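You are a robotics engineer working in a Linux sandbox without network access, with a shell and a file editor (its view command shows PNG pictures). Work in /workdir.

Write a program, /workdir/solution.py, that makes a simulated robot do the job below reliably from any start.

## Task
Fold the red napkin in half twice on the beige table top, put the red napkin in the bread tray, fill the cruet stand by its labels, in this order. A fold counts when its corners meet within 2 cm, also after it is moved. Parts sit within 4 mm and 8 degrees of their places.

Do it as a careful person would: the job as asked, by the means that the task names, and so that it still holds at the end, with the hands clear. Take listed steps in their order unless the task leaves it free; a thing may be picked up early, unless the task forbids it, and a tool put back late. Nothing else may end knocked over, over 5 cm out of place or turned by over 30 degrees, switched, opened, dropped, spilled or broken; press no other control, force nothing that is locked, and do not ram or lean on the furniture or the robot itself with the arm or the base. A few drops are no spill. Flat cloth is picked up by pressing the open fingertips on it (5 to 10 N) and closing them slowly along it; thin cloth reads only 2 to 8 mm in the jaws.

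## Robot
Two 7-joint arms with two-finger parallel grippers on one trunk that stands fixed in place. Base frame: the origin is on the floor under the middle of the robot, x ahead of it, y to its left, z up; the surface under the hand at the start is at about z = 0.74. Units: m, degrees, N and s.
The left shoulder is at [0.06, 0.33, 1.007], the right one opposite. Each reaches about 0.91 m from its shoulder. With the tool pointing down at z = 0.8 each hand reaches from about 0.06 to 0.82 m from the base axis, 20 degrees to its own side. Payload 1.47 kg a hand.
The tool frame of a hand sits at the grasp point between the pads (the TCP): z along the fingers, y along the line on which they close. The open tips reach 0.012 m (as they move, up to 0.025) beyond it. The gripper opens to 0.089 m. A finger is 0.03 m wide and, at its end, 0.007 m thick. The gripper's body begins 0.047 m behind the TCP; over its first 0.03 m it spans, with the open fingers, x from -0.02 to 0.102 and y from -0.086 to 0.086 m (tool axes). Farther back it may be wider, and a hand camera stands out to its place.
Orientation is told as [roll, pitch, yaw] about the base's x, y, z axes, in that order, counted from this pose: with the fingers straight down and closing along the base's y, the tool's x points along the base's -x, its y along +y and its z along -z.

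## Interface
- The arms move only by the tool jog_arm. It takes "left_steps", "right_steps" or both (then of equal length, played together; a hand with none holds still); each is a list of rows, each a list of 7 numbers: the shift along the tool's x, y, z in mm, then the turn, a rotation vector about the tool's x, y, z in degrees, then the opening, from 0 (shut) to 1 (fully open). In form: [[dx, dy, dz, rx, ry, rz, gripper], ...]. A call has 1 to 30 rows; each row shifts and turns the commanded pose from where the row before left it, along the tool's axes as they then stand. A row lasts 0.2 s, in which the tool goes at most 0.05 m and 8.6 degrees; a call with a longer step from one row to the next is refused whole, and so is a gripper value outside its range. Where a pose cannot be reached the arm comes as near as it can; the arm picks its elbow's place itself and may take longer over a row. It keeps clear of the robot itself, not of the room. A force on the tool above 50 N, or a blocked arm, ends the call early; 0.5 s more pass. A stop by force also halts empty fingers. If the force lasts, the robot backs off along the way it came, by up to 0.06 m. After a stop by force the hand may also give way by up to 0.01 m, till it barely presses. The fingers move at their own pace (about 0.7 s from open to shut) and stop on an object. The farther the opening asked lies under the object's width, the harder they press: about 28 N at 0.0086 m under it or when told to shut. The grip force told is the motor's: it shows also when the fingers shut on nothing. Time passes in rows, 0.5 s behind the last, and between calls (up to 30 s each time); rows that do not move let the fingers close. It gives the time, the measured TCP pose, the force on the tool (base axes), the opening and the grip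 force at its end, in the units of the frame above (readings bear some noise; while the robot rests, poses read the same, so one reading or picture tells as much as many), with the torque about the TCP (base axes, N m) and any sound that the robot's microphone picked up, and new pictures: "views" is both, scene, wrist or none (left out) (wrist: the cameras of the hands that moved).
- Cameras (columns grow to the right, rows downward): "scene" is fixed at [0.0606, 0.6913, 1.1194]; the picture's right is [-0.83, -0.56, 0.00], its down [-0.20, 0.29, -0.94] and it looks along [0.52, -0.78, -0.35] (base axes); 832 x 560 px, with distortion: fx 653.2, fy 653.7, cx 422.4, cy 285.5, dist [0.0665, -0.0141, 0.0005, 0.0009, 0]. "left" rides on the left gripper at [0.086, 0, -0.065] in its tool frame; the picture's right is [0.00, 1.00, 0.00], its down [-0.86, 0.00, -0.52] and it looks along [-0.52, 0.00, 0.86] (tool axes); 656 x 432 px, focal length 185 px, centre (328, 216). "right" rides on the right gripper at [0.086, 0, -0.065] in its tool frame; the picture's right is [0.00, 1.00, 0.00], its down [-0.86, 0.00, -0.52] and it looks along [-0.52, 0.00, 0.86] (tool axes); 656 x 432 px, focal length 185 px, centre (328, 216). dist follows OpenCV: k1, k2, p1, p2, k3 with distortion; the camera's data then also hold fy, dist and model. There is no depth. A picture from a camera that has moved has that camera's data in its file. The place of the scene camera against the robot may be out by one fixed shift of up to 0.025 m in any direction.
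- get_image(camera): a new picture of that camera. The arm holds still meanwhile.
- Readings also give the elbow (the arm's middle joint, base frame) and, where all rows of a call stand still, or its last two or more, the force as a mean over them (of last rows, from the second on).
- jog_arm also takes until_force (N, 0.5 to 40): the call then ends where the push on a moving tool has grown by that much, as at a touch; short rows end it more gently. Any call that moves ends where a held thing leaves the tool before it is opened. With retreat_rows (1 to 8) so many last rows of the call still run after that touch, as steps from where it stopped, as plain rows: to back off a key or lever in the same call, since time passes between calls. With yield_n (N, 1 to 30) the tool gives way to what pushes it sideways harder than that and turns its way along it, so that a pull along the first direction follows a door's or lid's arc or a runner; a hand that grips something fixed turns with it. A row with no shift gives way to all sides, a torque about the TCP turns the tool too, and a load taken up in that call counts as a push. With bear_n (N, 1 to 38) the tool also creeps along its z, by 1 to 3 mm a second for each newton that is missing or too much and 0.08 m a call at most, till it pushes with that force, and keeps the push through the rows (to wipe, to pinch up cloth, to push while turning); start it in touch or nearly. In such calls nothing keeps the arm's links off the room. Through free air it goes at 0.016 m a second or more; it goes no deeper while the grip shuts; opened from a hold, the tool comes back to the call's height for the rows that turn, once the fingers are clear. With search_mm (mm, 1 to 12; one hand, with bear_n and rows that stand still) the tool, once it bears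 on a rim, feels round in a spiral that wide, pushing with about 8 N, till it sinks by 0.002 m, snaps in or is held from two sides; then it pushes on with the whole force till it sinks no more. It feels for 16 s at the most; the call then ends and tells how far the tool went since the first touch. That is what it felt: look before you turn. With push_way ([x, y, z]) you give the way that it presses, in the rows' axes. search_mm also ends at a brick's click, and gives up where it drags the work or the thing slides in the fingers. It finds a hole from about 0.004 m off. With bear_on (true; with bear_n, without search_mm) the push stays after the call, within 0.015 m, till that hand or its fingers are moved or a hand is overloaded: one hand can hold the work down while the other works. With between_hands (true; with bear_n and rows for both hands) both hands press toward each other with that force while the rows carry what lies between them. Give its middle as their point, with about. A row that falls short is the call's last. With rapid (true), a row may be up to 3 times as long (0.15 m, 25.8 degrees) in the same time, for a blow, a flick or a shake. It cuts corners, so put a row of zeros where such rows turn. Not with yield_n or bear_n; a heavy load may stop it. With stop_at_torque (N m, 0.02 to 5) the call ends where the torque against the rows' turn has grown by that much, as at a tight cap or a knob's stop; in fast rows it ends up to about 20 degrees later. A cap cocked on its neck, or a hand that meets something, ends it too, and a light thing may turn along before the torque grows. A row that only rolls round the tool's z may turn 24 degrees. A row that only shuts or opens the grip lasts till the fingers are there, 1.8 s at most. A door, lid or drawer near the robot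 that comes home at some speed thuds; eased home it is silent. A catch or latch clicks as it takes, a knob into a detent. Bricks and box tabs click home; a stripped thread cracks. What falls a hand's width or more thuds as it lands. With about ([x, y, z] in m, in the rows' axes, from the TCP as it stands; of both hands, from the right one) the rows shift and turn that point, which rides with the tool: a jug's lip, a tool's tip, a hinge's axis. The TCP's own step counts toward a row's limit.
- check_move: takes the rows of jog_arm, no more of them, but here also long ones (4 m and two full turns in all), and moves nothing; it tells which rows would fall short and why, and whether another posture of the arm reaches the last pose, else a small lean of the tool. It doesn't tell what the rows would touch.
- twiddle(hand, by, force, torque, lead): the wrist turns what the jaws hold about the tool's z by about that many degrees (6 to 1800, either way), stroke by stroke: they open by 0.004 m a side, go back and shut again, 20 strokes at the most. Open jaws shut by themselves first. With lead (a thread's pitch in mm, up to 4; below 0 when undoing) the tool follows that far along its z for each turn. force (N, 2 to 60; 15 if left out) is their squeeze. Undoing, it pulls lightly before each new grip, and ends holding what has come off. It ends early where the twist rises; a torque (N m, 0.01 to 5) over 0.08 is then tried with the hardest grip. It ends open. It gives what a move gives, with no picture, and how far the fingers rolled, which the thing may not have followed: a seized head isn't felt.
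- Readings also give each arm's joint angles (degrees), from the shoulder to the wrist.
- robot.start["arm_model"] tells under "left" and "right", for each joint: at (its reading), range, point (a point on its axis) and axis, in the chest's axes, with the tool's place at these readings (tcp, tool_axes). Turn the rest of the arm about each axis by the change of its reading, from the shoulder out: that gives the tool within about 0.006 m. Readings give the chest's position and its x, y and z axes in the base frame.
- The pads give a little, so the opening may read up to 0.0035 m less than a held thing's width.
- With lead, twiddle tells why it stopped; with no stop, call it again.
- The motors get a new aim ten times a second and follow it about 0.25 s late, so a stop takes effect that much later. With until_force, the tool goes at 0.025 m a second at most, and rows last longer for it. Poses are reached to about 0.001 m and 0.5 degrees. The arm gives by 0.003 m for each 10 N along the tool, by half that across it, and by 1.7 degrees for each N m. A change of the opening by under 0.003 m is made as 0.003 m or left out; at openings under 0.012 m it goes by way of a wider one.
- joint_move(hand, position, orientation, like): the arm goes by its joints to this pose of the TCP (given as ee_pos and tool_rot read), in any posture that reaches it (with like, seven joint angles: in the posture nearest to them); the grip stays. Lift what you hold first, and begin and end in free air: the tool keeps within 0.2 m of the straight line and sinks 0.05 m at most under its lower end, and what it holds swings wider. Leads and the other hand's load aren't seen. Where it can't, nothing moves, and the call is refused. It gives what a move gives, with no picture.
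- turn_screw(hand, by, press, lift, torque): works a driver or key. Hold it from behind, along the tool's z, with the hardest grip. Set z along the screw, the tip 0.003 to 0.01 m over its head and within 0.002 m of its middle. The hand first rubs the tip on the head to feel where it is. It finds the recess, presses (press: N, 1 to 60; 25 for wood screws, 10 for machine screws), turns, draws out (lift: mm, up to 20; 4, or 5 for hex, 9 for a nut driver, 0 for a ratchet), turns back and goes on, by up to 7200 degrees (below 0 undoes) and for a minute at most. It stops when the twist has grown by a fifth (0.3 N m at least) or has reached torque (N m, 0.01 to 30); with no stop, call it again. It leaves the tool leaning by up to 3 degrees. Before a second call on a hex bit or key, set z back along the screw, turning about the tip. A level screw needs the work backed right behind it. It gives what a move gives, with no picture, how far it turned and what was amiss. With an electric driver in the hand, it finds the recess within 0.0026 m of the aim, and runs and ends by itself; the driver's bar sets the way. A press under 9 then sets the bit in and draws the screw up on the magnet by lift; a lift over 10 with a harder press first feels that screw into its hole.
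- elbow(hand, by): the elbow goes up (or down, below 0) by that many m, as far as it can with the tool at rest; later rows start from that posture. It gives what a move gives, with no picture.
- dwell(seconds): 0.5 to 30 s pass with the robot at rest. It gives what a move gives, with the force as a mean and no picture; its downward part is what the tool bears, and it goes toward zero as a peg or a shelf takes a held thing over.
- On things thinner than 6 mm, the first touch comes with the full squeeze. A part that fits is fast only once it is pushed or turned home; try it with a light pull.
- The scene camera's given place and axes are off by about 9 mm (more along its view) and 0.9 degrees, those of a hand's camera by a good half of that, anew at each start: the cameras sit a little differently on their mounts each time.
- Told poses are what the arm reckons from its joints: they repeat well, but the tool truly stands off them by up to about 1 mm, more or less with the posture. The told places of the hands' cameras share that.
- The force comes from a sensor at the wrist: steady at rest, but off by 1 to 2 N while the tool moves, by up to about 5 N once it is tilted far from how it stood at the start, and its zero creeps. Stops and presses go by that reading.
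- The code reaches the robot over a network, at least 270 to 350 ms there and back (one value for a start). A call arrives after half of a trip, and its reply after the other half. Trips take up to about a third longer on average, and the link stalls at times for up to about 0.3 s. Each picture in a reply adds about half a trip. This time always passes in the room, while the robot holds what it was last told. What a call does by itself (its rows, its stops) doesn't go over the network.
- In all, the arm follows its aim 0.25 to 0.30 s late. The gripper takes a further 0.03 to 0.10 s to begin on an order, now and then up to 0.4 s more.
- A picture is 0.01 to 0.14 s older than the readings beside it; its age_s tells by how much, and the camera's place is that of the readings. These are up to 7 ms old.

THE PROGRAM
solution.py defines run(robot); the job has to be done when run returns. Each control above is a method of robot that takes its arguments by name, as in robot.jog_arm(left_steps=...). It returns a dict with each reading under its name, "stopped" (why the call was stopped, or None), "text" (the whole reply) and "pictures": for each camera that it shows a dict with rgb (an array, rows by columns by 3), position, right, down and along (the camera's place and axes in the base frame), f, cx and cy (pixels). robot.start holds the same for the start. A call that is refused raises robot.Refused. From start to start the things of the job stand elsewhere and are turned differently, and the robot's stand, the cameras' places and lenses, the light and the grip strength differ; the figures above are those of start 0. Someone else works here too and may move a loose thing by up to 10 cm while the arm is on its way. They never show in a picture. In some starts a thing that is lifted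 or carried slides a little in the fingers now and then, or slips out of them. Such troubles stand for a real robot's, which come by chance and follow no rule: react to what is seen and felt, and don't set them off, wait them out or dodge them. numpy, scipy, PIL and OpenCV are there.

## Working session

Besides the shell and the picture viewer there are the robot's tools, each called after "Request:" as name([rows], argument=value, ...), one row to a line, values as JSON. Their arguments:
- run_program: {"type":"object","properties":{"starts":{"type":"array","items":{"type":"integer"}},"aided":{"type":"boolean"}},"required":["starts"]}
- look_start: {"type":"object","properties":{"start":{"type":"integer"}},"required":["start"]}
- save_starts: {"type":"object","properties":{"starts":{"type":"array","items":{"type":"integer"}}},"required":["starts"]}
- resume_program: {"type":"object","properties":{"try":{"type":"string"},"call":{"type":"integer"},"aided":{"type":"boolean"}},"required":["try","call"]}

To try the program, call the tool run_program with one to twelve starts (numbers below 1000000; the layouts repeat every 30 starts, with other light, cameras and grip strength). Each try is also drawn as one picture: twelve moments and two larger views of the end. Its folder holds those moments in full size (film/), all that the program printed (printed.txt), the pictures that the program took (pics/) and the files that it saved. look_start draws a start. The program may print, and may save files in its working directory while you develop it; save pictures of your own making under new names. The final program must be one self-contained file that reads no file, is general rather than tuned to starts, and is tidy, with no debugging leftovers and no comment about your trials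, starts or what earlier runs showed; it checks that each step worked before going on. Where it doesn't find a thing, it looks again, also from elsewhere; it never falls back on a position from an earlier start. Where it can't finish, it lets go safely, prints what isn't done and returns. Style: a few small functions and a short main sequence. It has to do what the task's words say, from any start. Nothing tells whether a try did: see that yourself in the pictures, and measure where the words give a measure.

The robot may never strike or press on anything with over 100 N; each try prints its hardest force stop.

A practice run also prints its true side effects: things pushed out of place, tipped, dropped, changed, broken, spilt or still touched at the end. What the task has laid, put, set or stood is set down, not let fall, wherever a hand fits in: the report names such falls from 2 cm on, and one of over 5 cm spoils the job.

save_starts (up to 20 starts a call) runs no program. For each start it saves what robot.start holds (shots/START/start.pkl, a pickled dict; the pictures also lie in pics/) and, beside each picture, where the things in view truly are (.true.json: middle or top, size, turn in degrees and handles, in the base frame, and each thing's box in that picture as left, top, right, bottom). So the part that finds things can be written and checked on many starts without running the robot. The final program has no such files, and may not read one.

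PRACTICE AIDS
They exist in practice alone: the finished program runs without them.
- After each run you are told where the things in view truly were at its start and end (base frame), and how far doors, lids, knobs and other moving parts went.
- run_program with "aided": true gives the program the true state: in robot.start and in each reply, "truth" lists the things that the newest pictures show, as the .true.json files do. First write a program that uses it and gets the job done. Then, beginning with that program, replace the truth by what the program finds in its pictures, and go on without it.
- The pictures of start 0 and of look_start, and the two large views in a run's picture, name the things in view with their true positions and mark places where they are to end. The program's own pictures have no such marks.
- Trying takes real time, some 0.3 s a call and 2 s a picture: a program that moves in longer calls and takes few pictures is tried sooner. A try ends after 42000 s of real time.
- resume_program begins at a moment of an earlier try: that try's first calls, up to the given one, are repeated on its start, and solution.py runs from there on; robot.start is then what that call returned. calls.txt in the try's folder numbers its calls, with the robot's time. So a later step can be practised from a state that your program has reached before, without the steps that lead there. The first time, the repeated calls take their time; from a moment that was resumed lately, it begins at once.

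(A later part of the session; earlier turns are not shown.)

```bash
cd /workdir; cat src/d_napkin.py src/e_cruets.py src/dev.py
```

```text
# ---------------------------------------------------------------- seeing the napkin

SIDE = 0.32
SPREAD_AT = vec(-0.175, 0.17)


def redness(view):
    return view.tones @ np.float32([1, -2, 1])


def cloth_box(views, table):
    """A list with the box round the napkin, if it is in sight."""
    try:
        centre, size, turn = cv2.minAreaRect(np.float32(Napkin(views, table + (-0.15, 0.05)).outline))
    except Failed:
        return []
    return [box(vec(centre, TABLE_Z), vec(size, 0.12) / 2, turn * UP)]


class Napkin:
    """The napkin's outline where all views agree on it, anticlockwise with a point every 2 mm."""

    def __init__(self, views, middle, z=TABLE_Z + 0.002):
        cells = grid(*[np.arange(-0.3, 0.3, 0.001)] * 2) + middle
        points = np.c_[cells, np.full(len(cells), z)]
        seen = np.array([view.sees(points) for view in views])
        red = np.array([view.sample(redness(view), points) for view in views]) > 0.25
        mask = ((red | ~seen).all(0) & seen.any(0)).reshape(600, 600).astype(np.uint8)
        mask = cv2.morphologyEx(mask, cv2.MORPH_OPEN, np.ones((3, 3)))
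        contours = cv2.findContours(mask, cv2.RETR_EXTERNAL, cv2.CHAIN_APPROX_NONE)[0]
        contour = max(contours, key=cv2.contourArea, default=np.zeros((1, 1, 2), np.int32))
        self.area = cv2.contourArea(contour) * 1e-6 / SIDE ** 2
        if self.area < 0.08:
            raise Failed("the napkin is not in sight")
        line = gaussian_filter1d(cells[0] + 0.001 * contour[:, 0, ::-1], 1.5, axis=0, mode="wrap")
        run = np.r_[0, np.cumsum(norm(np.diff(line, axis=0)))]
        self.outline = np.stack([np.interp(np.arange(0, run[-1], 0.002), run, part) for part in line.T], 1)

    def at(self, index):
        return self.outline[index % len(self.outline)]

    def angles(self, span):
        """The inner angle at every point of the outline, measured over span points each way."""
        ahead, back = (np.roll(self.outline, shift, 0) - self.outline for shift in (-span, span))
        return (bearing(back) - bearing(ahead)) % 360

    def tips(self):
        angles = self.angles(12)
        return np.flatnonzero((angles == minimum_filter1d(angles, 31, mode="wrap")) & (angles < 135))

    def straight_run(self, tip, way):
        """For how many points the outline runs nearly straight on from a tip."""
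        points = self.at(tip + way * np.arange(166)) - self.at(tip)
        bulge = np.tril(np.abs(left_of(unit(points)) @ points.T)).max(1)
        return int(np.argmax(np.r_[bulge > 0.004 + 0.03 * norm(points), True])) - 1

    def corner(self, way, among=True):
        """The outermost corner in a direction, where the two edges that lead to it cross."""
        index = np.where(among, self.outline @ way, -np.inf).argmax()
        lines = [(self.at(index + side * np.arange(4, 11)).mean(0), self.at(index + side * np.arange(11, 18)).mean(0))
                 for side in (-1, 1)]
        normals = np.array([left_of(unit(b - a)) for a, b in lines])
        crossing = np.linalg.lstsq(normals, [n @ a for n, (a, b) in zip(normals, lines)])[0]
        return crossing if norm(crossing - self.at(index)) < 0.008 else self.at(index)

    def corners(self):
        """The four outermost corners, anticlockwise from the near right one."""
        turn = wrap(cv2.minAreaRect(np.float32(1000 * self.outline))[2], 0, 90)
        return np.array([self.corner(way) for way in heading(turn + vec(-135, -45, 45, 135))])

    def crossings(self, point, way):
        """Where a line through the napkin crosses its outline."""
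        off, along = np.abs((self.outline - point) @ left_of(way)), (self.outline - self.outline.mean(0)) @ way
        ends = self.outline[[np.where(side * along > 0, off, 1).argmin() for side in (-1, 1)]]
        return point + np.outer((ends - point) @ way, way)

    def missing(self):
        """How much of each corner is missing, going by the middles of its two edges."""
        corners, normals, levels = self.corners(), [], []
        for a, b in zip(corners, np.roll(corners, -1, 0)):
            ends = self.outline[norm(self.outline - (a + np.outer([0.25, 0.75], b - a))[:, None]).argmin(1)]
            normals.append(left_of(unit(ends[1] - ends[0])))
            levels.append(normals[-1] @ ends[0])
        crossings = [np.linalg.lstsq([normals[i - 1], normals[i]], [levels[i - 1], levels[i]])[0] for i in range(4)]
        return norm(np.array(crossings)[:, None] - self.outline).min(1)

    def shortfalls(self):
        """How much each corner lacks: what is missing there, and what its edges are too short if it is the blunter end."""
        corners = self.corners()
        reach = norm(corners - self.outline.mean(0))
        lack = np.maximum(0.312 - norm(np.roll(corners, -1, 0) - corners), 0)
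        return self.missing() + np.maximum(lack * (reach < np.roll(reach, -1)), np.roll(lack, 1) * (reach < np.roll(reach, 1)))


def look_at_napkin(rig, middle):
    rig.move({"left": dict(to=vec(middle + (0, 0.1), 1.03, 90, 0, 0), opening=OPEN),
              "right": dict(to=vec(middle - (0, 0.1), 1.03, -90, 0, 0), opening=OPEN)})
    return Napkin([rig.look(hand) for hand in HANDS], middle)


# ---------------------------------------------------------------- the scene

class Scene:
    """Where things were last seen: the stand and the tray as (x, y, turn), the cruets by their feet."""

    def __init__(self, views, table):
        self.table = table
        for reach in (0.03, 0.12):
            self.stand, stand_fit = find_stand(views, vec(table + (0.05, 0.03), 0), (reach, reach, 8))
            if stand_fit > 0.42:
                break
        self.tray, tray_fit = find_tray(views, vec(table + (-0.19, -0.15), 0), (0.1, 0.12, 45))
        self.tray[2] = wrap(self.tray[2], 0, 90)
        self.rings, self.cruets = read_labels(views, self.stand), find_cruets(views, table, self.stand)
        self.cloth = cloth_box(views, table)
        self.sure = stand_fit > 0.35 and tray_fit > 0.4
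        log('SCENE', self.stand, round(stand_fit, 2), self.tray, round(tray_fit, 2), list(map(int, self.rings.values()))); compare(self)

    def slot(self, name):
        return slots(self.stand)[self.rings[name]]

    def waiting(self):
        """The cruets that are not in their rings."""
        return [name for name in CRUETS if name not in self.cruets or norm(self.cruets[name] - self.slot(name)) > 0.02]

    def obstacles(self, *but):
        things = {name: box(foot, (0.004, 0.004, CRUETS[name] - 0.01), rounding=0.013) for name, foot in self.cruets.items()}
        things["rings"] = box(vec(self.stand[:2], TABLE_Z), (0.022, 0.122, RING_TOP), (0, 0, self.stand[2]))
        things["plate"] = box(slots(self.stand, -0.009, 0)[2], (0.034, 0.128, 0.004), (0, 0, self.stand[2]))
        things["tray"] = box(vec(self.tray[:2], TABLE_Z), (0.1, 0.1, 0.018), (0, 0, self.tray[2]), 0.018)
        return furniture(self.table) + [thing for name, thing in things.items() if name not in but]


def find_bearings(rig):
    """Calibrate both hands' cameras and find the table."""
    first = {hand: rig.robot.start["pictures"][hand] for hand in HANDS}
    for y in (0.22, 0.3, 0.14):
        rig.travel("left", vec(0.4, y, 1.1, 90, 0, 0))
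        rig.mounts["left"] = calibrate([first["left"], rig.picture("left")], rig.pose("left")[:3], rig.tool("left"))
        table, fit = find_table([rig.look("left")])
        log('TABLE', table, round(fit, 2), TRUTH.get('beige table top', {}).get('top'))
        if fit > 0.4:
            break
    else:
        raise Failed("the table is not in sight")
    rig.table = table[:2]
    rig.travel("right", vec(rig.table + (-0.07, 0), 1.0, -90, 0, 0))
    rig.mounts["right"] = calibrate([first["right"], rig.picture("right")], rig.pose("right")[:3], rig.tool("right"))


def survey(rig):
    """Look the table over with both hands, and again from elsewhere if something is not found."""
    views = []
    rig.robot.tag = f'survey{rig.robot.calls}'
    for x, stations in ((-0.07, [(0.25, 0), (0.12, -0.1), (0, -0.19)]), (-0.17, [(0.05, -0.15), (0.25, 0.03)])):
        for station in stations:
            poses = {hand: arm.in_reach(vec(rig.table + (x, y), 1.0, 90 * arm.sign, 0, 0))
                     for (hand, arm), y in zip(rig.arms.items(), station)}
            for hand in () if views else sorted(HANDS, key=lambda hand: rig.pose(hand)[2]):
                rig.travel(hand, poses[hand])
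            rig.move({hand: dict(to=poses[hand], opening=OPEN) for hand in HANDS})
            views += [rig.look(hand).balance(rig.table) for hand in HANDS]
        scene = Scene(views, rig.table)
        if scene.sure and len(scene.cruets) == len(CRUETS):
            break
    if not scene.sure:
        raise Failed("the cruet stand or the bread tray is not in sight")
    return scene


# ---------------------------------------------------------------- moving cruets

GRIP_HEIGHT, LOOK_Z, TRAVEL_Z, WIDE, LOOSE = 0.047, 0.87, 0.93, 0.046, 0.040
Carry = namedtuple("Carry", "merit name hand tilt posture pick_spin place_spin")


def hold_pose(foot, spin, tilt):
    """Hand poses that hold an upright cruet with its foot at this point."""
    spin = np.asarray(spin)[..., None]
    pose = np.concatenate([foot + 0 * spin, spin, tilt * heading(spin[..., 0])], -1)
    pose[..., :3] += GRIP_HEIGHT * UP - 0.008 * tool_axes(pose)[..., 2]
    return pose


def holds_at(arm, foot, tilt, opening, boxes):
    """Spins for holding a cruet there, and by spin and elbow swing their merits and the postures above."""
    offsets, swings = np.arange(-135, 136, 15), [0] if arm.sign > 0 else [0, -20, -40]
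    spins, (offset, swing) = bearing(foot[:2] - arm.shoulder[:2]) + offsets, grid(offsets, swings).T
    poses = hold_pose(foot, spins.repeat(len(swings)), tilt)
    (low, low_ok), (high, high_ok) = (arm.inverse(poses + rise * np.eye(6)[2], swing) for rise in (0, TRAVEL_Z - poses[0, 2]))
    room = arm.clearance(np.linspace(low, high, 4).reshape(-1, 7), opening, boxes).reshape(4, -1).min(0)
    merit = np.minimum(room, 0.015) - 1e-4 * abs(tilt) - 1e-5 * np.abs(offset) - 3e-5 * np.abs(swing)
    return spins, np.where(low_ok & high_ok, merit, -1).reshape(len(spins), -1), high.reshape(len(spins), -1, 7)


def plan_carry(rig, scene, name, source, target):
    """The roomiest way for one hand to take a cruet from source to target."""
    plans, boxes = [Carry(-1, name, *[None] * 5)], scene.obstacles(name, "rings", "plate")
    for (hand, arm), tilt in itertools.product(rig.arms.items(), (0, 15, 28, 40)):
        if norm(np.array([source, target])[:, :2] - arm.shoulder[:2]).max() < 0.73 + 0.004 * tilt and max(plan.merit for plan in plans) < 0.014 - 1e-4 * tilt:
            pick_spins, pick, postures = holds_at(arm, source, tilt, WIDE, boxes)
            place_spins, place, _ = holds_at(arm, target, tilt, LOOSE, boxes)
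            merits = (0.9 * np.minimum(pick[:, None], place) + 0.1 * np.maximum(pick[:, None], place)
                      - 1e-5 * np.abs(pick_spins[:, None] - place_spins)[..., None])
            i, j, swing = np.unravel_index(merits.argmax(), merits.shape)
            plans.append(Carry(merits.max(), name, hand, tilt, postures[i, swing], pick_spins[i], place_spins[j]))
    return max(plans, key=lambda plan: plan.merit)


def plan_parking(rig, scene, name, near, suits):
    """A plan and a target for moving a cruet to a free place that suits, as near to a point as may be."""
    spots = at_height(scene.table + grid(np.arange(-0.335, 0.09, 0.02), np.arange(-0.32, 0.33, 0.02)), TABLE_Z)
    spots = spots[suits(spots)]
    liking = np.minimum(distance_to(spots + 0.015 * UP, scene.obstacles(name) + scene.cloth), 0.055) - 0.04 * norm(spots - near)
    options = []
    while len(options) < 6 and not any(plan.merit > 0.005 for plan, _ in options):
        spot = spots[liking.argmax()]
        options.append((plan_carry(rig, scene, name, scene.cruets[name], spot), spot))
        liking[norm(spots - spot) < 0.05] = -1
    return max(options, key=lambda option: option[0].merit)


def low_way(arm, scene, plan, source, target, spins):
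    """Hand poses that carry a cruet from source to target, round or just over what stands between."""
    share, lifts = np.linspace(0, 1, 14)[:, None], vec(0.016, 0.042, 0.055, 0.085, 0.115)
    bends = at_height(grid(*[np.arange(-0.6, 0.61, 0.15)] * 2), 0)[:, None]
    tracks = source + share * (target - source) + share * (1 - share) * bends
    feet = tracks + lifts[:, None, None, None] * UP
    poses = hold_pose(feet, np.linspace(*spins, 14) + 0 * feet[..., 0], plan.tilt)
    boxes = scene.obstacles(plan.name) + scene.cloth
    room = np.minimum(room_for(*hand_balls(poses[..., :3], tool_axes(poses), 0.032), boxes),
                      room_for(feet[..., None, :] + np.outer((0.01, 0.04), UP), 0.019, boxes))
    level = maximum_filter1d(np.argmax((room > 0.006) | (lifts == lifts[-1])[:, None, None], 0), 3)
    off_table = (np.abs(tracks - vec(scene.table, TABLE_Z)) > (0.35, 0.34, 1)).any((1, 2))
    cost = (norm(np.diff(tracks, axis=1)) * (0.02 + lifts[level[:, 1:]])).sum(1) + off_table
    ways = [poses[level[k], k, range(14)] for k in np.argsort(cost)[:20]] + [poses[-1, len(bends) // 2]]
    for way in ways:
        joints, reached = arm.inverse(way, plan.posture[2])
        if reached.all() and arm.clearance(joints, 0.032, furniture(scene.table)).min() > 0:
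            break
    log('  way', (way[:, 2] - TABLE_Z - GRIP_HEIGHT).round(2))
    return way


def holding(rig, hand):
    return 0.026 < rig.width(hand) < 0.036


def pick_up(rig, scene, plan):
    """Take a close look at a cruet and grip it; returns its foot, or None if it is not there."""
    hand, foot = plan.hand, scene.cruets[plan.name]
    rig.go_to(hand, plan.posture)
    rig.move({hand: dict(to=hold_pose(foot, plan.pick_spin, plan.tilt), z=LOOK_Z, opening=OPEN)})
    rig.robot.tag = plan.name + '-low'
    views = [rig.look(hand)]
    place, fit = search(lambda places: cap_score(views, plan.name, at_height(places, foot[2]), 0.0013),
                        foot[:2], (0.01, 0.01), vec(0.002, 0.002))
    log('  low', round(fit, 2), err(plan.name, place))
    if fit < 0.45:
        return None
    foot = at_height(place, foot[2])
    pose = hold_pose(foot, plan.pick_spin, plan.tilt)
    if (rig.move({hand: [dict(to=pose[:2], opening=WIDE, rows=2), dict(z=foot[2] + CRUETS[plan.name] + 0.02, rows=2)]})
            or rig.move({hand: dict(to=pose)}, until_force=4)):
        return None
    rig.move({hand: dict(opening=0)})
    return foot if holding(rig, hand) else None


def set_down(rig, hand, pose, in_ring):
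    """Lower the held cruet until it stands, feeling for the ring's mouth if it lands on the rim."""
    rig.move({hand: dict(to=pose, by=(0, 0, 0.031 if in_ring else 0.012))}, step=0.02)
    rig.move({hand: dict(to=pose, by=(0, 0, -0.008))}, until_force=3, step=0.003)
    log('  down dz', round(rig.pose(hand)[2] - pose[2], 4), rig.width(hand))
    if in_ring and holding(rig, hand) and rig.pose(hand)[2] > pose[2] + 0.012:
        rig.move({hand: dict(rows=3)}, bear_n=6, search_mm=6, push_way=(rig.tool(hand).T @ -UP).tolist())
        log('  SEARCH dz', round(rig.pose(hand)[2] - pose[2], 4))
    return holding(rig, hand) and rig.pose(hand)[2] < pose[2] + 0.012


def look_at_stand(rig, scene, hand):
    """Find the stand anew from close by, with the hand that is to fill it."""
    rig.travel(hand, vec(scene.stand[:2] + (-0.1, 0.04 * rig.arms[hand].sign), 0.9, 0, 12, 0))
    rig.robot.tag = 'stand'
    stand, fit = find_stand([rig.look(hand)], scene.stand, (0.015, 0.015, 6))
    log('  stand', stand, round(fit, 2), err('stand', stand[:2] - 0.009 * heading(stand[2])))
    seated = [name for name in CRUETS if name not in scene.waiting()]
    scene.stand = stand
    scene.cruets.update({name: scene.slot(name) for name in seated})
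    return fit > 0.3


def move_cruet(rig, scene, plan, spot=None):
    """Carry a cruet to a spot on the table, or else into its ring; tells whether it stands there now."""
    log('MOVE', plan.name, plan.hand, plan.tilt, round(plan.merit, 3), 'spins', round(plan.pick_spin), round(plan.place_spin), spot, 't', rig.reading['time'])
    hand, done = plan.hand, False
    rig.rest(other_hand(hand))
    if spot is None and not look_at_stand(rig, scene, hand):
        return False
    target = scene.slot(plan.name) if spot is None else spot
    if (source := pick_up(rig, scene, plan)) is not None:
        way = low_way(rig.arms[hand], scene, plan, source, target, (plan.pick_spin, plan.place_spin))
        if not rig.move({hand: [dict(to=pose) for pose in way]}, step=0.03):
            done = set_down(rig, hand, hold_pose(target, plan.place_spin, plan.tilt), spot is None)
        if not done and holding(rig, hand):
            put_back(rig, scene, plan, source)
    rig.move({hand: dict(opening=max(LOOSE, rig.width(hand)))})
    rig.move({hand: [dict(z=LOOK_Z + 0.01, rows=4), dict(z=TRAVEL_Z, opening=OPEN)]})
    scene.cruets[plan.name] = target
    peek(rig, plan.name + '-done', hand); log('  END', done, err(plan.name, target))
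    return done


def put_back(rig, scene, plan, source):
    """Return the held cruet to where it came from."""
    pose = hold_pose(source, plan.pick_spin, plan.tilt)
    log('  PUT BACK')
    here = rig.pose(plan.hand)
    way = hold_pose(np.linspace(at_height(here, TABLE_Z), source, 8) + 0.12 * UP, np.linspace(here[3], pose[3], 8), plan.tilt)
    rig.move({plan.hand: [dict(to=stop) for stop in way]}, step=0.03)
    set_down(rig, plan.hand, pose, source[2] > TABLE_Z + 0.002)


def out_of_the_way(scene, name, feet):
    """Whether a cruet there leaves room for working the napkin."""
    zone = box(vec(scene.table + (-0.17, 0.16), TABLE_Z), (0.2, 0.2, 1))
    return distance_to(feet, [zone]) > (0.03 if CRUETS[name] == SHORT else 0.08)


def make_room(rig, scene):
    """Set aside the cruets that stand where the napkin is to be folded."""
    for _ in range(8):
        options = [plan_parking(rig, scene, name, foot, lambda spots: out_of_the_way(scene, name, spots + (-0.003, 0.025, 0)))
                   for name, foot in scene.cruets.items() if not out_of_the_way(scene, name, foot)]
        plan, spot = max(options, key=lambda option: option[0].merit, default=(None, None))
        if plan is None or plan.merit < -0.004:
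            break
        if not move_cruet(rig, scene, plan, spot):
            scene = survey(rig)
    return scene


def next_carry(rig, scene):
    """The next cruet to move, the short ones first; one that no hand can bring to its ring goes to a spot in front."""
    names = sorted((name for name in scene.waiting() if name in scene.cruets), key=CRUETS.get)
    options = []
    for name in names:
        options.append((plan_carry(rig, scene, name, scene.cruets[name], scene.slot(name)), None))
        if options[-1][0].merit < 0.002 and norm(scene.cruets[name][:2] - scene.stand[:2] + (0.15, 0)) > 0.08:
            options.append(plan_parking(rig, scene, name, vec(scene.stand[:2] - (0.15, 0), TABLE_Z), lambda spots: spots[:, 0] < scene.stand[0] - 0.08))
        if options[-1][0].merit > 0.002:
            break
    plan, spot = max(options, key=lambda option: option[0].merit, default=(None, None))
    if plan is None or plan.merit < -0.025:
        raise Failed("out of sight or reach: " + ", ".join(scene.waiting()))
    return plan, spot


def fill_stand(rig):
    scene = survey(rig)
    for _ in range(20):
        if not scene.waiting():
            return
        if not move_cruet(rig, scene, *next_carry(rig, scene)) or not scene.waiting():
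            scene = survey(rig)
    raise Failed("not in the stand: " + ", ".join(scene.waiting()))


# ================================================================ DEV
import os, re, pickle, time, traceback
np.set_printoptions(precision=3, suppress=True, linewidth=170)
START = int(re.findall(r'start(\d+)', os.getcwd())[-1]) if 'start' in os.getcwd() else -1
TRUTH = {}
_log = open('log.txt', 'a') if START >= 0 else None
_t0 = time.time()
def log(*a):
    if _log: _log.write(' '.join(map(str, a)) + '\n'); _log.flush()
class Spy:
    def __init__(s, robot):
        s.r = robot; s.start = robot.start; s.Refused = robot.Refused; s.n = 0; s.calls = 0; s.last = robot.start; s.tag = ''; s.take(robot.start); s.rig = None
    def take(s, o):
        tr = o.get('truth')
        if tr:
            for t in (tr['things'] if isinstance(tr, dict) else tr): TRUTH[t['name']] = t
        if 'left_ee_pos' in o: s.last = o
    def __getattr__(s, name):
        def f(**kw):
            s.calls += 1
            try: o = getattr(s.r, name)(**kw)
            except s.Refused as e:
                log('REFUSED', name, str(e)[:200]); raise
            s.take(o)
            if o.get('stopped'): log(f'  #{s.calls} t{o.get("time")} STOP', o['stopped'][:90])
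            if name != 'get_image':
                m = re.findall(r'(?:sound|heard|thud|click)[^\n]*', o.get('text', ''))
                if m: log(f'  #{s.calls} SOUND', m)
            for h, p in (o.get('pictures') or {}).items():
                pickle.dump(dict(pic=p, truth=dict(TRUTH), last={k: v for k, v in s.last.items() if k not in ('pictures', 'arm_model')},
                                 shift=s.rig.mounts.get(h) if s.rig else None), open(f'shot_{s.calls:03d}_{h}_{s.tag}.pkl', 'wb'))
            return o
        return f
def say(rig, hand, tag=''):
    o = rig.reading
    log(f"#{rig.robot.calls} t{o['time']} wall{time.time()-_t0:.0f} {tag} {hand}", rig.pose(hand), 'q', rig.joints(hand).round(), 'F', o[hand + '_wrist_force'], 'w', o[hand + '_grip_width'])
def devrig(robot):
    spy = Spy(robot); rig = Rig(spy); spy.rig = rig; return rig
def nap(tag=''):
    n = TRUTH.get('red napkin')
    if n:
        c = np.array(n['own_corners']); d = np.sort([norm(a - b) for a, b in itertools.combinations(c, 2)])
        log('  NAP', tag, n['own_corners'], 'top', n['top_z'], 'mm', (1000 * d).round().astype(int))
def peek(rig, tag, *cams):
    rig.robot.tag = tag
    for c in cams: rig.picture(c)
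    for h in HANDS: say(rig, h, tag)
    if cams: nap(tag)
def dev_start(rig):
    """table from truth, calibration, hands to the look pose"""
    rig.robot.tag = 'cal'
    pics = {h: [rig.robot.start['pictures'][h]] if 'pictures' in rig.robot.start and h in rig.robot.start['pictures'] else [] for h in HANDS}
    rig.travel('left', vec(.40, .22, 1.1, 90, 0, 0)); pics['left'].append(rig.picture('left'))
    T = vec(TRUTH['beige table top']['top'][:2]); mid = T + SPREAD_AT
    rig.rest('right')
    for h, s in zip(HANDS, (1, -1)):
        rig.travel(h, vec(mid + (0, .1 * s), 1.03, 90 * s, 0, 0)); pics[h].append(rig.picture(h))
        rig.mounts[h] = calibrate(pics[h], rig.pose(h)[:3], rig.tool(h)); log('shift', h, rig.mounts[h])
    pickle.dump((T, rig.mounts), open(f'/workdir/w/state_{START}.pkl', 'wb'))
    return T
def dev_resume(rig):
    T, rig.mounts = pickle.load(open(f'/workdir/w/state_{START}.pkl', 'rb')); return T
ROUNDS = 11
TRY = int(re.findall(r'runs/(\d+)', os.getcwd())[-1]) if 'runs' in os.getcwd() else 0
NM = dict(salt='salt cellar', pepper='pepper pot', oil='oil cruet', vinegar='vinegar cruet', herbs='herb shaker')
def err(n, p):
    t = TRUTH.get(NM.get(n, 'cruet stand'))
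    return f"err {((vec(p)[:2] - t['centre'][:2]) * 1000).round(1)} tilt {t['tilt']} z {t['foot_top_z']}" if t else ''
def compare(sc):
    if TRUTH: log('  cmp', ' '.join(f"{n}:{1000 * norm(sc.cruets[n][:2] - TRUTH[NM[n]]['centre'][:2]):.0f}" if n in sc.cruets else n + ':MISSING' for n in NM if NM[n] in TRUTH), [n for n in NM if TRUTH.get(NM[n], {}).get('tilt', 0) > 10])
def true_scene(T):
    tr = TRUTH['bread tray']; st = vec(TRUTH['cruet stand']['centre'][:2])
    return Scene(T, vec(st + (.009, 0), 0), vec(tr['centre'][:2], wrap(tr['yaw'], 0, 90)), {n: vec(TRUTH[NM[n]]['centre'][:2]) for n in NM if NM[n] in TRUTH})
def look(rig, scene, tag):
    rig.robot.tag = 'look' + tag; n = look_at_napkin(rig, scene.table + SPREAD_AT); rig.picture('scene')
    log('ROUND', tag, 'call', rig.robot.calls, 'area', round(n.area, 3), side_lengths(n.corners()), n.corners().round(3).tolist()); nap(); return n
```

```bash
cd /workdir; cat src/f_cloth.py; cat w/x3.py
```

```text
# ---------------------------------------------------------------- handling the napkin
# A hold is (offset, spin, lean): a hand's place, spin and lean along the line that the hands share.

PINCH_WIDTH, PINCH_Z = 0.04, 0.767
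FOLD_AT, FOLD_LINE, NEAR_EDGE = vec(-0.183, 0.177), 25, -0.378
# For so many layers: opening, pressing force, cloth left outside the pinch, and least thickness in the jaws.
PINCHES = {1: (0.04, 7, 0.001, 0.0006), 2: (0.04, 10, 0.004, 0.0012), 4: (0.04, 10, 0.004, 0.0012)}


def hold_poses(rig, holds, place, z, line):
    return {hand: rig.arms[hand].in_reach(vec(place + offset * heading(line), z, line + spin, lean * heading(line)))
            for hand, (offset, spin, lean) in holds.items()}


def hand_spin(arm, at, axis, turn, goal):
    """A spin along this axis that leaves the wrist room to turn on by turn on its way to goal."""
    outward = bearing(np.array([at, goal]) - arm.shoulder[:2])
    spins = wrap(axis + vec(0, 180), outward[0])
    strain = np.maximum(np.abs(spins - outward[0]), np.abs(spins + turn - outward[1]))
    return spins[(np.maximum(strain, 160) - arm.sign * np.sin(np.radians(spins + turn))).argmin()]


def room_to_pinch(scene, pose, opening=PINCH_WIDTH):
    if abs(tool_axes(pose)[2, 1]) > 0.08 or pose[0] < scene.table[0] - 0.36 or pose[1] > scene.table[1] + 0.345:
        return False
    balls, radii = hand_balls(pose[:3] - 0.005 * UP, tool_axes(pose), opening)
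    return (distance_to(balls, scene.obstacles()) - radii).min() > 0.003


def hands_apart(poses):
    (left, radii), (right, _) = (hand_balls(pose[:3], tool_axes(pose), PINCH_WIDTH) for pose in poses.values())
    return (norm(left[:, None] - right) - radii[:, None] - radii).min() > 0.02


def pinch(rig, poses, layers=1, outward=vec(0, 0)):
    """Pinch up the cloth at each hand's pose and lift it a little; lets go again unless all hands hold enough.

    At an edge the inner finger stands still, so that the layers are not dragged over each other.
    """
    opening, force, _, least = PINCHES[layers]
    if rig.move({hand: [dict(to=pose + (0, 0, 0.08, 0, 0, 0), opening=opening), dict(to=pose, rows=3)]
                 for hand, pose in poses.items()}, step=0.048):
        rig.move({hand: dict(by=(0, 0, 0.05)) for hand in poses})
        return False
    for _ in range(3):
        gap = max(map(rig.width, poses))
        if gap > 0.015:
            rig.opening.update(dict.fromkeys(poses, gap))
            shut = dict(opening=0, by=vec(outward * (0.003 - gap / 2), 0), rows=gap / (0.004 if outward.any() else 0.007))
            rig.move({hand: [dict(rows=5), shut] for hand in poses}, bear_n=force)
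    for more in (0.008, -0.014) if layers == 2 else ():
        if propped := [hand for hand in poses if rig.width(hand) > 0.007]:
            log('CHEW', [rig.width(hand) for hand in poses])
            side = -outward * abs(more) if outward.any() else more * unit(rig.tool(propped[0])[:2, 1])
            rig.move({hand: dict(by=vec(side / 2, 0.007), opening=rig.width(hand) + abs(more) + 0.002, rows=2) for hand in propped})
            rig.move({hand: [dict(rows=6), dict(opening=0, rows=4)] for hand in propped}, bear_n=force)
    rig.move({hand: dict(by=(0, 0, 0.02)) for hand in poses})
    peek(rig, 'pinched', *(list(poses)[:1] if layers > 1 else ()))
    widths = vec(*map(rig.width, poses))
    if (least < widths).all() and (widths < 0.02).all():
        return True
    rig.move({hand: dict(z=pose[2] + 0.004) for hand, pose in poses.items()})
    let_go(rig, poses, outward, opening)
    return False


def let_go(rig, hands, way=vec(0, 0), opening=PINCH_WIDTH):
    """Open the fingers and rise. Given a way, one finger holds the cloth down and the other strokes it flat that way."""
    if way.any():
        stroke = dict(opening=opening, by=vec(way * (opening / 2 - 0.002), -1.3 * opening ** 2), rows=opening / 0.006)
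        rig.move({hand: [dict(rows=5), stroke] for hand in hands}, bear_n=7)
    else:
        rig.move({hand: dict(opening=opening, rows=3) for hand in hands})
    rig.move({hand: dict(by=(0, 0, 0.07), rows=3) for hand in hands})


def smooth(rig, poses, outward, length=0.055):
    """Stroke the cloth flat from each hand's pose outward."""
    if not rig.move({hand: [dict(to=pose + (0, 0, 0.06, 0, 0, 0), opening=0), dict(to=pose, rows=3)]
                     for hand, pose in poses.items()}, step=0.048):
        let_go(rig, poses, outward, length)


def carry(rig, holds, stops):
    """Take the held cloth through (place, height, line, rows) stops."""
    poses = [(hold_poses(rig, holds, place, z, line), rows) for place, z, line, rows in stops]
    return rig.move({hand: [dict(to=pose[hand], rows=rows) for pose, rows in poses] for hand in holds}, step=0.048)


def hoist(rig, holds, lines, place, z):
    """Lift the held cloth clear and bring it to hang over a place, turning it from one line to the other."""
    here = np.mean([rig.pose(hand)[:2] for hand in holds], 0)
    stops = [(here + share * (place - here), z - 0.1 * (1 - share) * (z > 1), lines[0] + share * (lines[1] - lines[0]), 3)
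             for share in (0.1, 0.6, 1, 1)]
    carry(rig, holds, stops)
    peek(rig, 'hang', 'scene')


def lay(rig, holds, lines, end, side, length, floor=0.0, edge=None):
    """Lift cloth that will hang by this length and lay it down as far as end.

    The hands move to the right of their line, or with side -1 to its left. Given the x of the table's
    edge, they draw the cloth over that edge, which combs out corners that curl under.
    """
    way, touch, line = side * heading(lines[1] - 90), TABLE_Z + 0.002 + floor + length, lines[1]
    start, low = end - (length - 0.01) * way, PINCH_Z + 0.002 + floor
    if edge is None:
        over, stops = start - 0.03 * way, [(start + 0.02 * way, touch - 0.012, line, 3)]
    else:
        over = vec(edge - 0.03, start[1])
        stops = [(over, touch - 0.045, line, 3), (start + 0.05 * way, touch - 0.045, line, 5)]
    hoist(rig, holds, lines, over, touch + 0.03)
    carry(rig, holds, stops + [(end - 0.015 * way, low + 0.016, line, length / 0.026), (end, low, line, 2)])
    peek(rig, 'laid', *holds)


def hem_spots(napkin, first, last, way):
    """Choices of (place, outward) for pinching near both ends of a straight stretch of outline, and the way inward."""
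    along = unit(napkin.at(last) - napkin.at(first))
    inward = 0.021 * way * left_of(along)
    return [[(napkin.at(end + side * way * slide) + inward, -side * along) for slide in (7, 14, 21, 28)]
            for end, side in ((first, 1), (last, -1))], inward


def lifting_pairs(napkin, free_side):
    """Pairs of places that may be neighbouring corners, as (merit, choices, inward or None).

    What hung lowest, towards free_side, is the surest.
    """
    angles, free = napkin.angles(12), free_side * (napkin.outline - napkin.outline.mean(0))[:, 0]
    for pair in map(list, itertools.combinations(napkin.tips(), 2)):
        tips = napkin.outline[pair]
        outward = [unit(napkin.at(tip) - (napkin.at(tip - 12) + napkin.at(tip + 12)) / 2) for tip in pair]
        merit = 1.5 * min(norm(tips[0] - tips[1]), SIDE) + 2 * free[pair].max() - 0.0015 * np.maximum(angles[pair] - 90, 0).sum()
        yield (merit - (napkin.area > 0.7),
               [[(tip - depth * out, out) for depth in (0.019, 0.03, 0.045)] for tip, out in zip(tips, outward)], None)
    for tip, way in itertools.product(napkin.tips(), (-1, 1) if free_side else ()):
        count = napkin.straight_run(tip, way)
        pair = [tip, min((tip + way * np.arange(max(count - 20, 0), count + 1)) % len(angles), key=lambda i: angles[i])]
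        length, blunt = norm(napkin.at(pair[0]) - napkin.at(pair[1])), np.minimum(np.abs(angles[pair] - 90), 60)
        if length > 0.17:
            yield (0.3 + 1.5 * length + np.sort(free[pair]) @ (0.3, 2) - blunt @ (0.002, 0.001), *hem_spots(napkin, *pair, way))
    if napkin.area > 0.85:
        ends, flaws = norm(napkin.corners()[:, None] - napkin.outline).argmin(1), edge_flaws(napkin)
        for side, liking in enumerate((0.03, 0.015, -0.1, -0.02) if free_side > 0 else (-0.02, 0, -0.1, 0.015)):
            yield 2 + liking - flaws[side], *hem_spots(napkin, *ends[[side, side - 3]], 1)


def plan_pinches(rig, scene, choices):
    """Poses for both hands at the first free choices, the line between them, and the holds along it."""
    spots = [next(((at, out) for at, out in end if room_to_pinch(scene, vec(at, PINCH_Z, bearing(out), 0, 0))), None)
             for end in choices]
    if None in spots:
        return None
    spots.sort(key=lambda spot: -spot[0] @ (0.2, 1))
    across = spots[0][0] - spots[1][0]
    line, poses, holds = wrap(bearing(across), 90), {}, {}
    for (hand, arm), (at, out) in zip(rig.arms.items(), spots):
        turn, offset = wrap(90 * arm.sign - bearing(out), 90 - line), arm.sign * (norm(across) / 2 + 0.003)
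        spin = hand_spin(arm, at, bearing(out), turn, scene.table + SPREAD_AT + (-0.15, offset))
        poses[hand], holds[hand] = arm.in_reach(vec(at, PINCH_Z, spin, 0, 0)), (offset, spin + turn - 90, 0)
    if all(room_to_pinch(scene, pose) for pose in poses.values()) and hands_apart(poses):
        if hands_apart(hold_poses(rig, holds, scene.table + SPREAD_AT, 1, 90)):
            return poses, line, holds
    return None


def shake_out(rig, scene, pairs):
    """Lift the napkin by the best pair of places, let it hang and lay it out; returns the side of its free edge."""
    middle = scene.table + SPREAD_AT
    for _, choices, inward in pairs:
        if plan := plan_pinches(rig, scene, choices):
            break
    else:
        raise Failed("the napkin cannot be reached")
    poses, line, holds = plan
    log('pair', inward is not None, False, poses['left'].round(2), poses['right'].round(2))
    if not pinch(rig, poses, 1, vec(0, 0) if inward is None else -unit(inward)):
        return None
    if inward is not None:
        side = np.sign(heading(line - 90) @ inward)
        edge = scene.table[0] + NEAR_EDGE
        lay(rig, holds, (line, 90), middle - (0.124 * side, 0), -side, SIDE - 0.02, edge=edge if side < 0 and edge > 0.21 else None)
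        let_go(rig, holds, vec(-side, 0), 0.04)
        return side
    wider = {hand: (offset + 0.02 * np.sign(offset), spin, 0) for hand, (offset, spin, _) in holds.items()}
    carry(rig, wider, [(middle + (0, 0.04), 1.0, 90, 1)])
    rig.move({"right": dict(to=vec(middle[0], rig.pose("left")[1] - 0.37))}, until_force=2.5)
    half = min((rig.pose("left")[1] - rig.pose("right")[1]) / 2 - 0.005, 0.15)
    holds = {hand: (half * np.sign(offset), spin, 0) for hand, (offset, spin, _) in holds.items()}
    lay(rig, holds, (90, 90), middle - (0.11, 0), -1, 0.25)
    let_go(rig, holds)
    return 1


def side_lengths(corners):
    return norm(np.roll(corners, -1, 0) - corners)


def edge_flaws(napkin):
    """How much the right, far, left and near edges lack, in length and at their corners."""
    missing = napkin.missing()
    return np.maximum(missing, np.roll(missing, -1)) + np.maximum(0.312 - side_lengths(napkin.corners()), 0)


def stroke_corner(rig, scene, napkin, index):
    """Stroke a corner flat from the inside, which also opens it if it is turned over."""
    out = unit(napkin.corners()[index] - napkin.corners()[index - 2])
    start = napkin.corners()[index] - 0.06 * out
    hand = "left" if start[1] > scene.table[1] + 0.15 else "right"
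    arm = rig.arms[hand]
    pose = arm.in_reach(vec(start, PINCH_Z, wrap(bearing(out) + 90, rig.pose(hand)[3] - 15 * arm.sign, 180), 0, 0))
    other = HANDS[hand == "left"]
    rig.move({other: dict(to=vec(scene.table + SPREAD_AT - (0, 0.2 * arm.sign), 1.0))})
    smooth(rig, {hand: pose}, out, 0.08)


def spread(rig, scene):
    """Work the napkin open until it lies flat; returns the corners of the edge to lift it by."""
    chance, free_side, best, smoothed = np.random.default_rng(0), 0, 0, False
    for k in range(ROUNDS):
        rig.robot.tag = f'look{k}'
        napkin = look_at_napkin(rig, scene.table + SPREAD_AT)
        log('ROUND', k, 'call', rig.robot.calls, 'area', round(napkin.area, 3), side_lengths(napkin.corners()), napkin.missing()); nap()
        ends = napkin.corners()[[1, 2] if free_side > 0 else [3, 0]]
        flaw = edge_flaws(napkin).max() if napkin.area > 0.9 else 1
        if flaw < (0.017 if smoothed else 0.01):
            return ends
        if not smoothed and flaw < 0.1:
            log('pair', 'S', 'S', napkin.shortfalls())
            for index in np.flatnonzero(napkin.shortfalls() > 0.008):
                stroke_corner(rig, scene, napkin, index)
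            smoothed = True
            continue
        doubt, best = 0.08 * (napkin.area < best + 0.03 and napkin.area < 0.8), max(best, napkin.area)
        pairs = sorted(lifting_pairs(napkin, free_side), key=lambda pair: doubt * chance.normal() - pair[0])
        free_side, smoothed = shake_out(rig, scene, pairs) or free_side, False
    raise Failed("the napkin does not lie flat")


def edge_holds(rig, ends, depth, goal_line, inset=0.014, leans=(0, 0)):
    """Poses, line and holds for the hands near both ends of an edge (given anticlockwise), this deep inside it."""
    left, right = sorted(ends, key=lambda end: -end @ (0.2, 1))
    line, holds = wrap(bearing(left - right), 90), {}
    for (hand, arm), end, lean in zip(rig.arms.items(), (left, right), leans):
        spin = hand_spin(arm, end, line, goal_line - line, end)
        holds[hand] = (arm.sign * (norm(left - right) / 2 - inset), spin - line, lean)
    place = ends.mean(0) + depth * left_of(unit(ends[1] - ends[0]))
    return hold_poses(rig, holds, place, PINCH_Z, line), line, holds


def widened(holds, by):
    return {hand: (offset + by / 2 * np.sign(offset), spin, lean) for hand, (offset, spin, lean) in holds.items()}


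def free_corners(rig, place, way):
    """The two corners that lie ahead of the hands, each as its own hand sees it."""
    found = []
    for hand in HANDS:
        napkin = Napkin([rig.look(hand)], place)
        sideways = unit(rig.pose(hand)[:2] - place)
        found.append(napkin.corner(way + sideways, (napkin.outline - place) @ way > 0.045))
    return np.array(found)


def fold(rig, scene, ends, layers, goal_line):
    """Lift the napkin by an edge, lay its lower half down, and set the held corners on the free ones.

    Returns the way that this edge then faces, or None if the pinch failed.
    """
    opening, _, margin, _ = PINCHES[layers]
    outward, taken = -left_of(unit(ends[1] - ends[0])), margin + opening - 0.003
    poses, line, holds = edge_holds(rig, ends, margin + opening / 2, goal_line, leans=(0, 0) if layers == 1 else (-5, 5))
    if not pinch(rig, poses, layers, outward):
        return None
    side = np.sign(heading(line - 90) @ outward)
    way, swing = side * heading(goal_line - 90), SIDE / 2 - taken
    crease, upright = scene.table + FOLD_AT - (SIDE / 4 - 0.005) * way, PINCH_Z + swing
    taut, halfway = widened(holds, 0.004 if layers == 1 else 0), crease + 0.55 * swing * way
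    hoist(rig, taut, (line, goal_line), crease + (SIDE / 2 + 0.06) * way, upright + SIDE / 2 + 0.02)
    carry(rig, taut, [(crease + (SIDE / 2 + 0.005) * way, upright + SIDE / 2 - 0.018, goal_line, 4),
                      (crease - 0.012 * way, upright - 0.005, goal_line, 8), (halfway, PINCH_Z + 0.7 * swing, goal_line, 5)])
    rig.robot.tag = 'half'
    targets = free_corners(rig, halfway, way)
    log('targets', targets.round(3).tolist(), 'span', round(norm(targets[0] - targets[1]), 3), round(norm(ends[0] - ends[1]), 3)); nap('half')
    line = wrap(bearing(targets[0] - targets[1]), goal_line)
    way = side * heading(line - 90)
    holds = widened(holds, min(norm(targets[0] - targets[1]) - norm(ends[0] - ends[1]), 0.004))
    end = targets.mean(0) - (taken - 0.011) * way
    carry(rig, holds, [(end, PINCH_Z + 0.03, line, 4), (end, PINCH_Z + 0.002 + 0.002 * layers, line, 3)])
    peek(rig, 'laid', *holds)
    let_go(rig, holds, way, opening)
    return way


def short_end(rig, scene, napkin):
    """The end of the doubled napkin that the hands take more easily."""
    def strain(ends):
        poses = edge_holds(rig, ends, 0.026, FOLD_LINE + 90, leans=(-5, 5))[0]
        if not all(room_to_pinch(scene, pose, PINCHES[2][0]) for pose in poses.values()):
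            return np.inf
        return sum(norm(pose[4:]) for pose in poses.values()) + 100 * (not hands_apart(poses))

    return min(napkin.corners()[[[1, 2], [3, 0]]], key=strain)


def second_fold(rig, scene, napkin, hem_way):
    """Lift both layers by the line that halves the hems, and lay them down doubled; returns the way of the open end."""
    along = heading(wrap(bearing(hem_way) + 90, 0, 180))
    near, far = napkin.corner(hem_way - along), napkin.corner(hem_way + along)
    along = unit(far - near)
    ends = napkin.crossings((near + far) / 2, left_of(along))
    goal = bearing(along) + 90
    poses, line, holds = edge_holds(rig, ends, 0, goal, 0.019, (0, 8) if hem_way[1] > 0 else (-8, 0))
    if not pinch(rig, poses, 2):
        return None
    middle, top = ends.mean(0), TABLE_Z + SIDE / 2 + 0.004
    end = middle + (np.clip(0.62 - scene.table[0], -0.03, 0.05) - 0.06) * along
    holds = widened(holds, -0.001)
    carry(rig, holds, [(middle, top + 0.03, line, 6), (end + 0.22 * along, top + 0.03, line, 5), (end + 0.22 * along, top + 0.02, line, 3)])
    peek(rig, 'hang', 'scene')
    carry(rig, holds, [(end + 0.16 * along, top - 0.015, line, 4), (end + 0.09 * along, top - 0.07, line, 4),
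                       (end + 0.015 * along, PINCH_Z + 0.02, line, 5), (end, PINCH_Z + 0.004, line, 2)])
    peek(rig, 'laid', *holds)
    let_go(rig, holds)
    return along


def slide(rig, start, end, turn):
    """Press on the napkin's middle, and slide and turn it on the table."""
    arm = rig.arms["left"]
    spin = bearing(start - arm.shoulder[:2]) + 45 - turn / 2
    pose = arm.in_reach(vec(start, PINCH_Z - 0.002, spin, 0, 0))
    rig.move({"left": [dict(to=pose + (0, 0, 0.06, 0, 0, 0), opening=0.08), dict(to=pose, rows=3)]})
    rig.move({"left": [dict(rows=5), dict(by=vec(end - start, 0), spin=spin + turn)]}, step=0.015, bear_n=6)
    rig.move({"left": dict(by=(0, 0, 0.07), rows=3)})


def put_in_tray(rig, scene, napkin, open_way):
    """Draw the folded napkin by its second fold over the tray's rim, so that its corners stay on each other."""
    opening, _, margin, _ = PINCHES[4]
    way, corners = heading(scene.tray[2] - 90), napkin.corners()
    facing = max(left_of(unit(corners - np.roll(corners, -1, 0))), key=lambda out: -out @ open_way)
    rig.rest("right")
    slide(rig, corners.mean(0), scene.tray[:2] - 0.25 * way, wrap(bearing(way) - bearing(facing)))
    rig.move({"left": dict(to=vec(scene.tray[:2] - 0.25 * way, 0.96, 0, 0, 0), opening=OPEN)})
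    rig.robot.tag = 'slid'
    napkin = Napkin([rig.look("left")], scene.tray[:2] - 0.25 * way); nap('slid')
    ends = np.array([napkin.corner(way + side * left_of(way)) for side in (-1, 1)])
    line = bearing(ends[1] - ends[0])
    grip = max(napkin.crossings(ends.mean(0), way), key=lambda end: end @ way) - (margin + opening / 2) * way
    holds = {"left": (0, 0, 0)}
    if not pinch(rig, hold_poses(rig, holds, grip, PINCH_Z + 0.003, line), 4, heading(line - 90)):
        return False
    middle, line, high = scene.tray[:2], scene.tray[2], PINCH_Z + 0.08
    carry(rig, holds, [(middle - 0.15 * way, high, line, 5), (middle - 0.06 * way, high, line, 6)])
    peek(rig, 'hang', 'scene')
    carry(rig, holds, [(middle + 0.02 * way, PINCH_Z + 0.04, line, 6), (middle + 0.07 * way, PINCH_Z + 0.02, line, 4),
                       (middle + 0.07 * way, PINCH_Z + 0.01, line, 2)])
    peek(rig, 'laid', *holds)
    let_go(rig, holds, opening=0.03)
    return True
def run(robot):
    rig=devrig(robot); spy=rig.robot
    try:
        spy.tag='cal'; find_bearings(rig); log('shifts',rig.shifts,'t',rig.reading['time'])
        sc=make_room(rig,survey(rig)); log('ROOM t',rig.reading['time'])
        fill_stand(rig); log('FILLED t',rig.reading['time'])
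    except Exception: log(traceback.format_exc())
    for h in HANDS: rig.rest(h)
    log('cpu',time.process_time())
```

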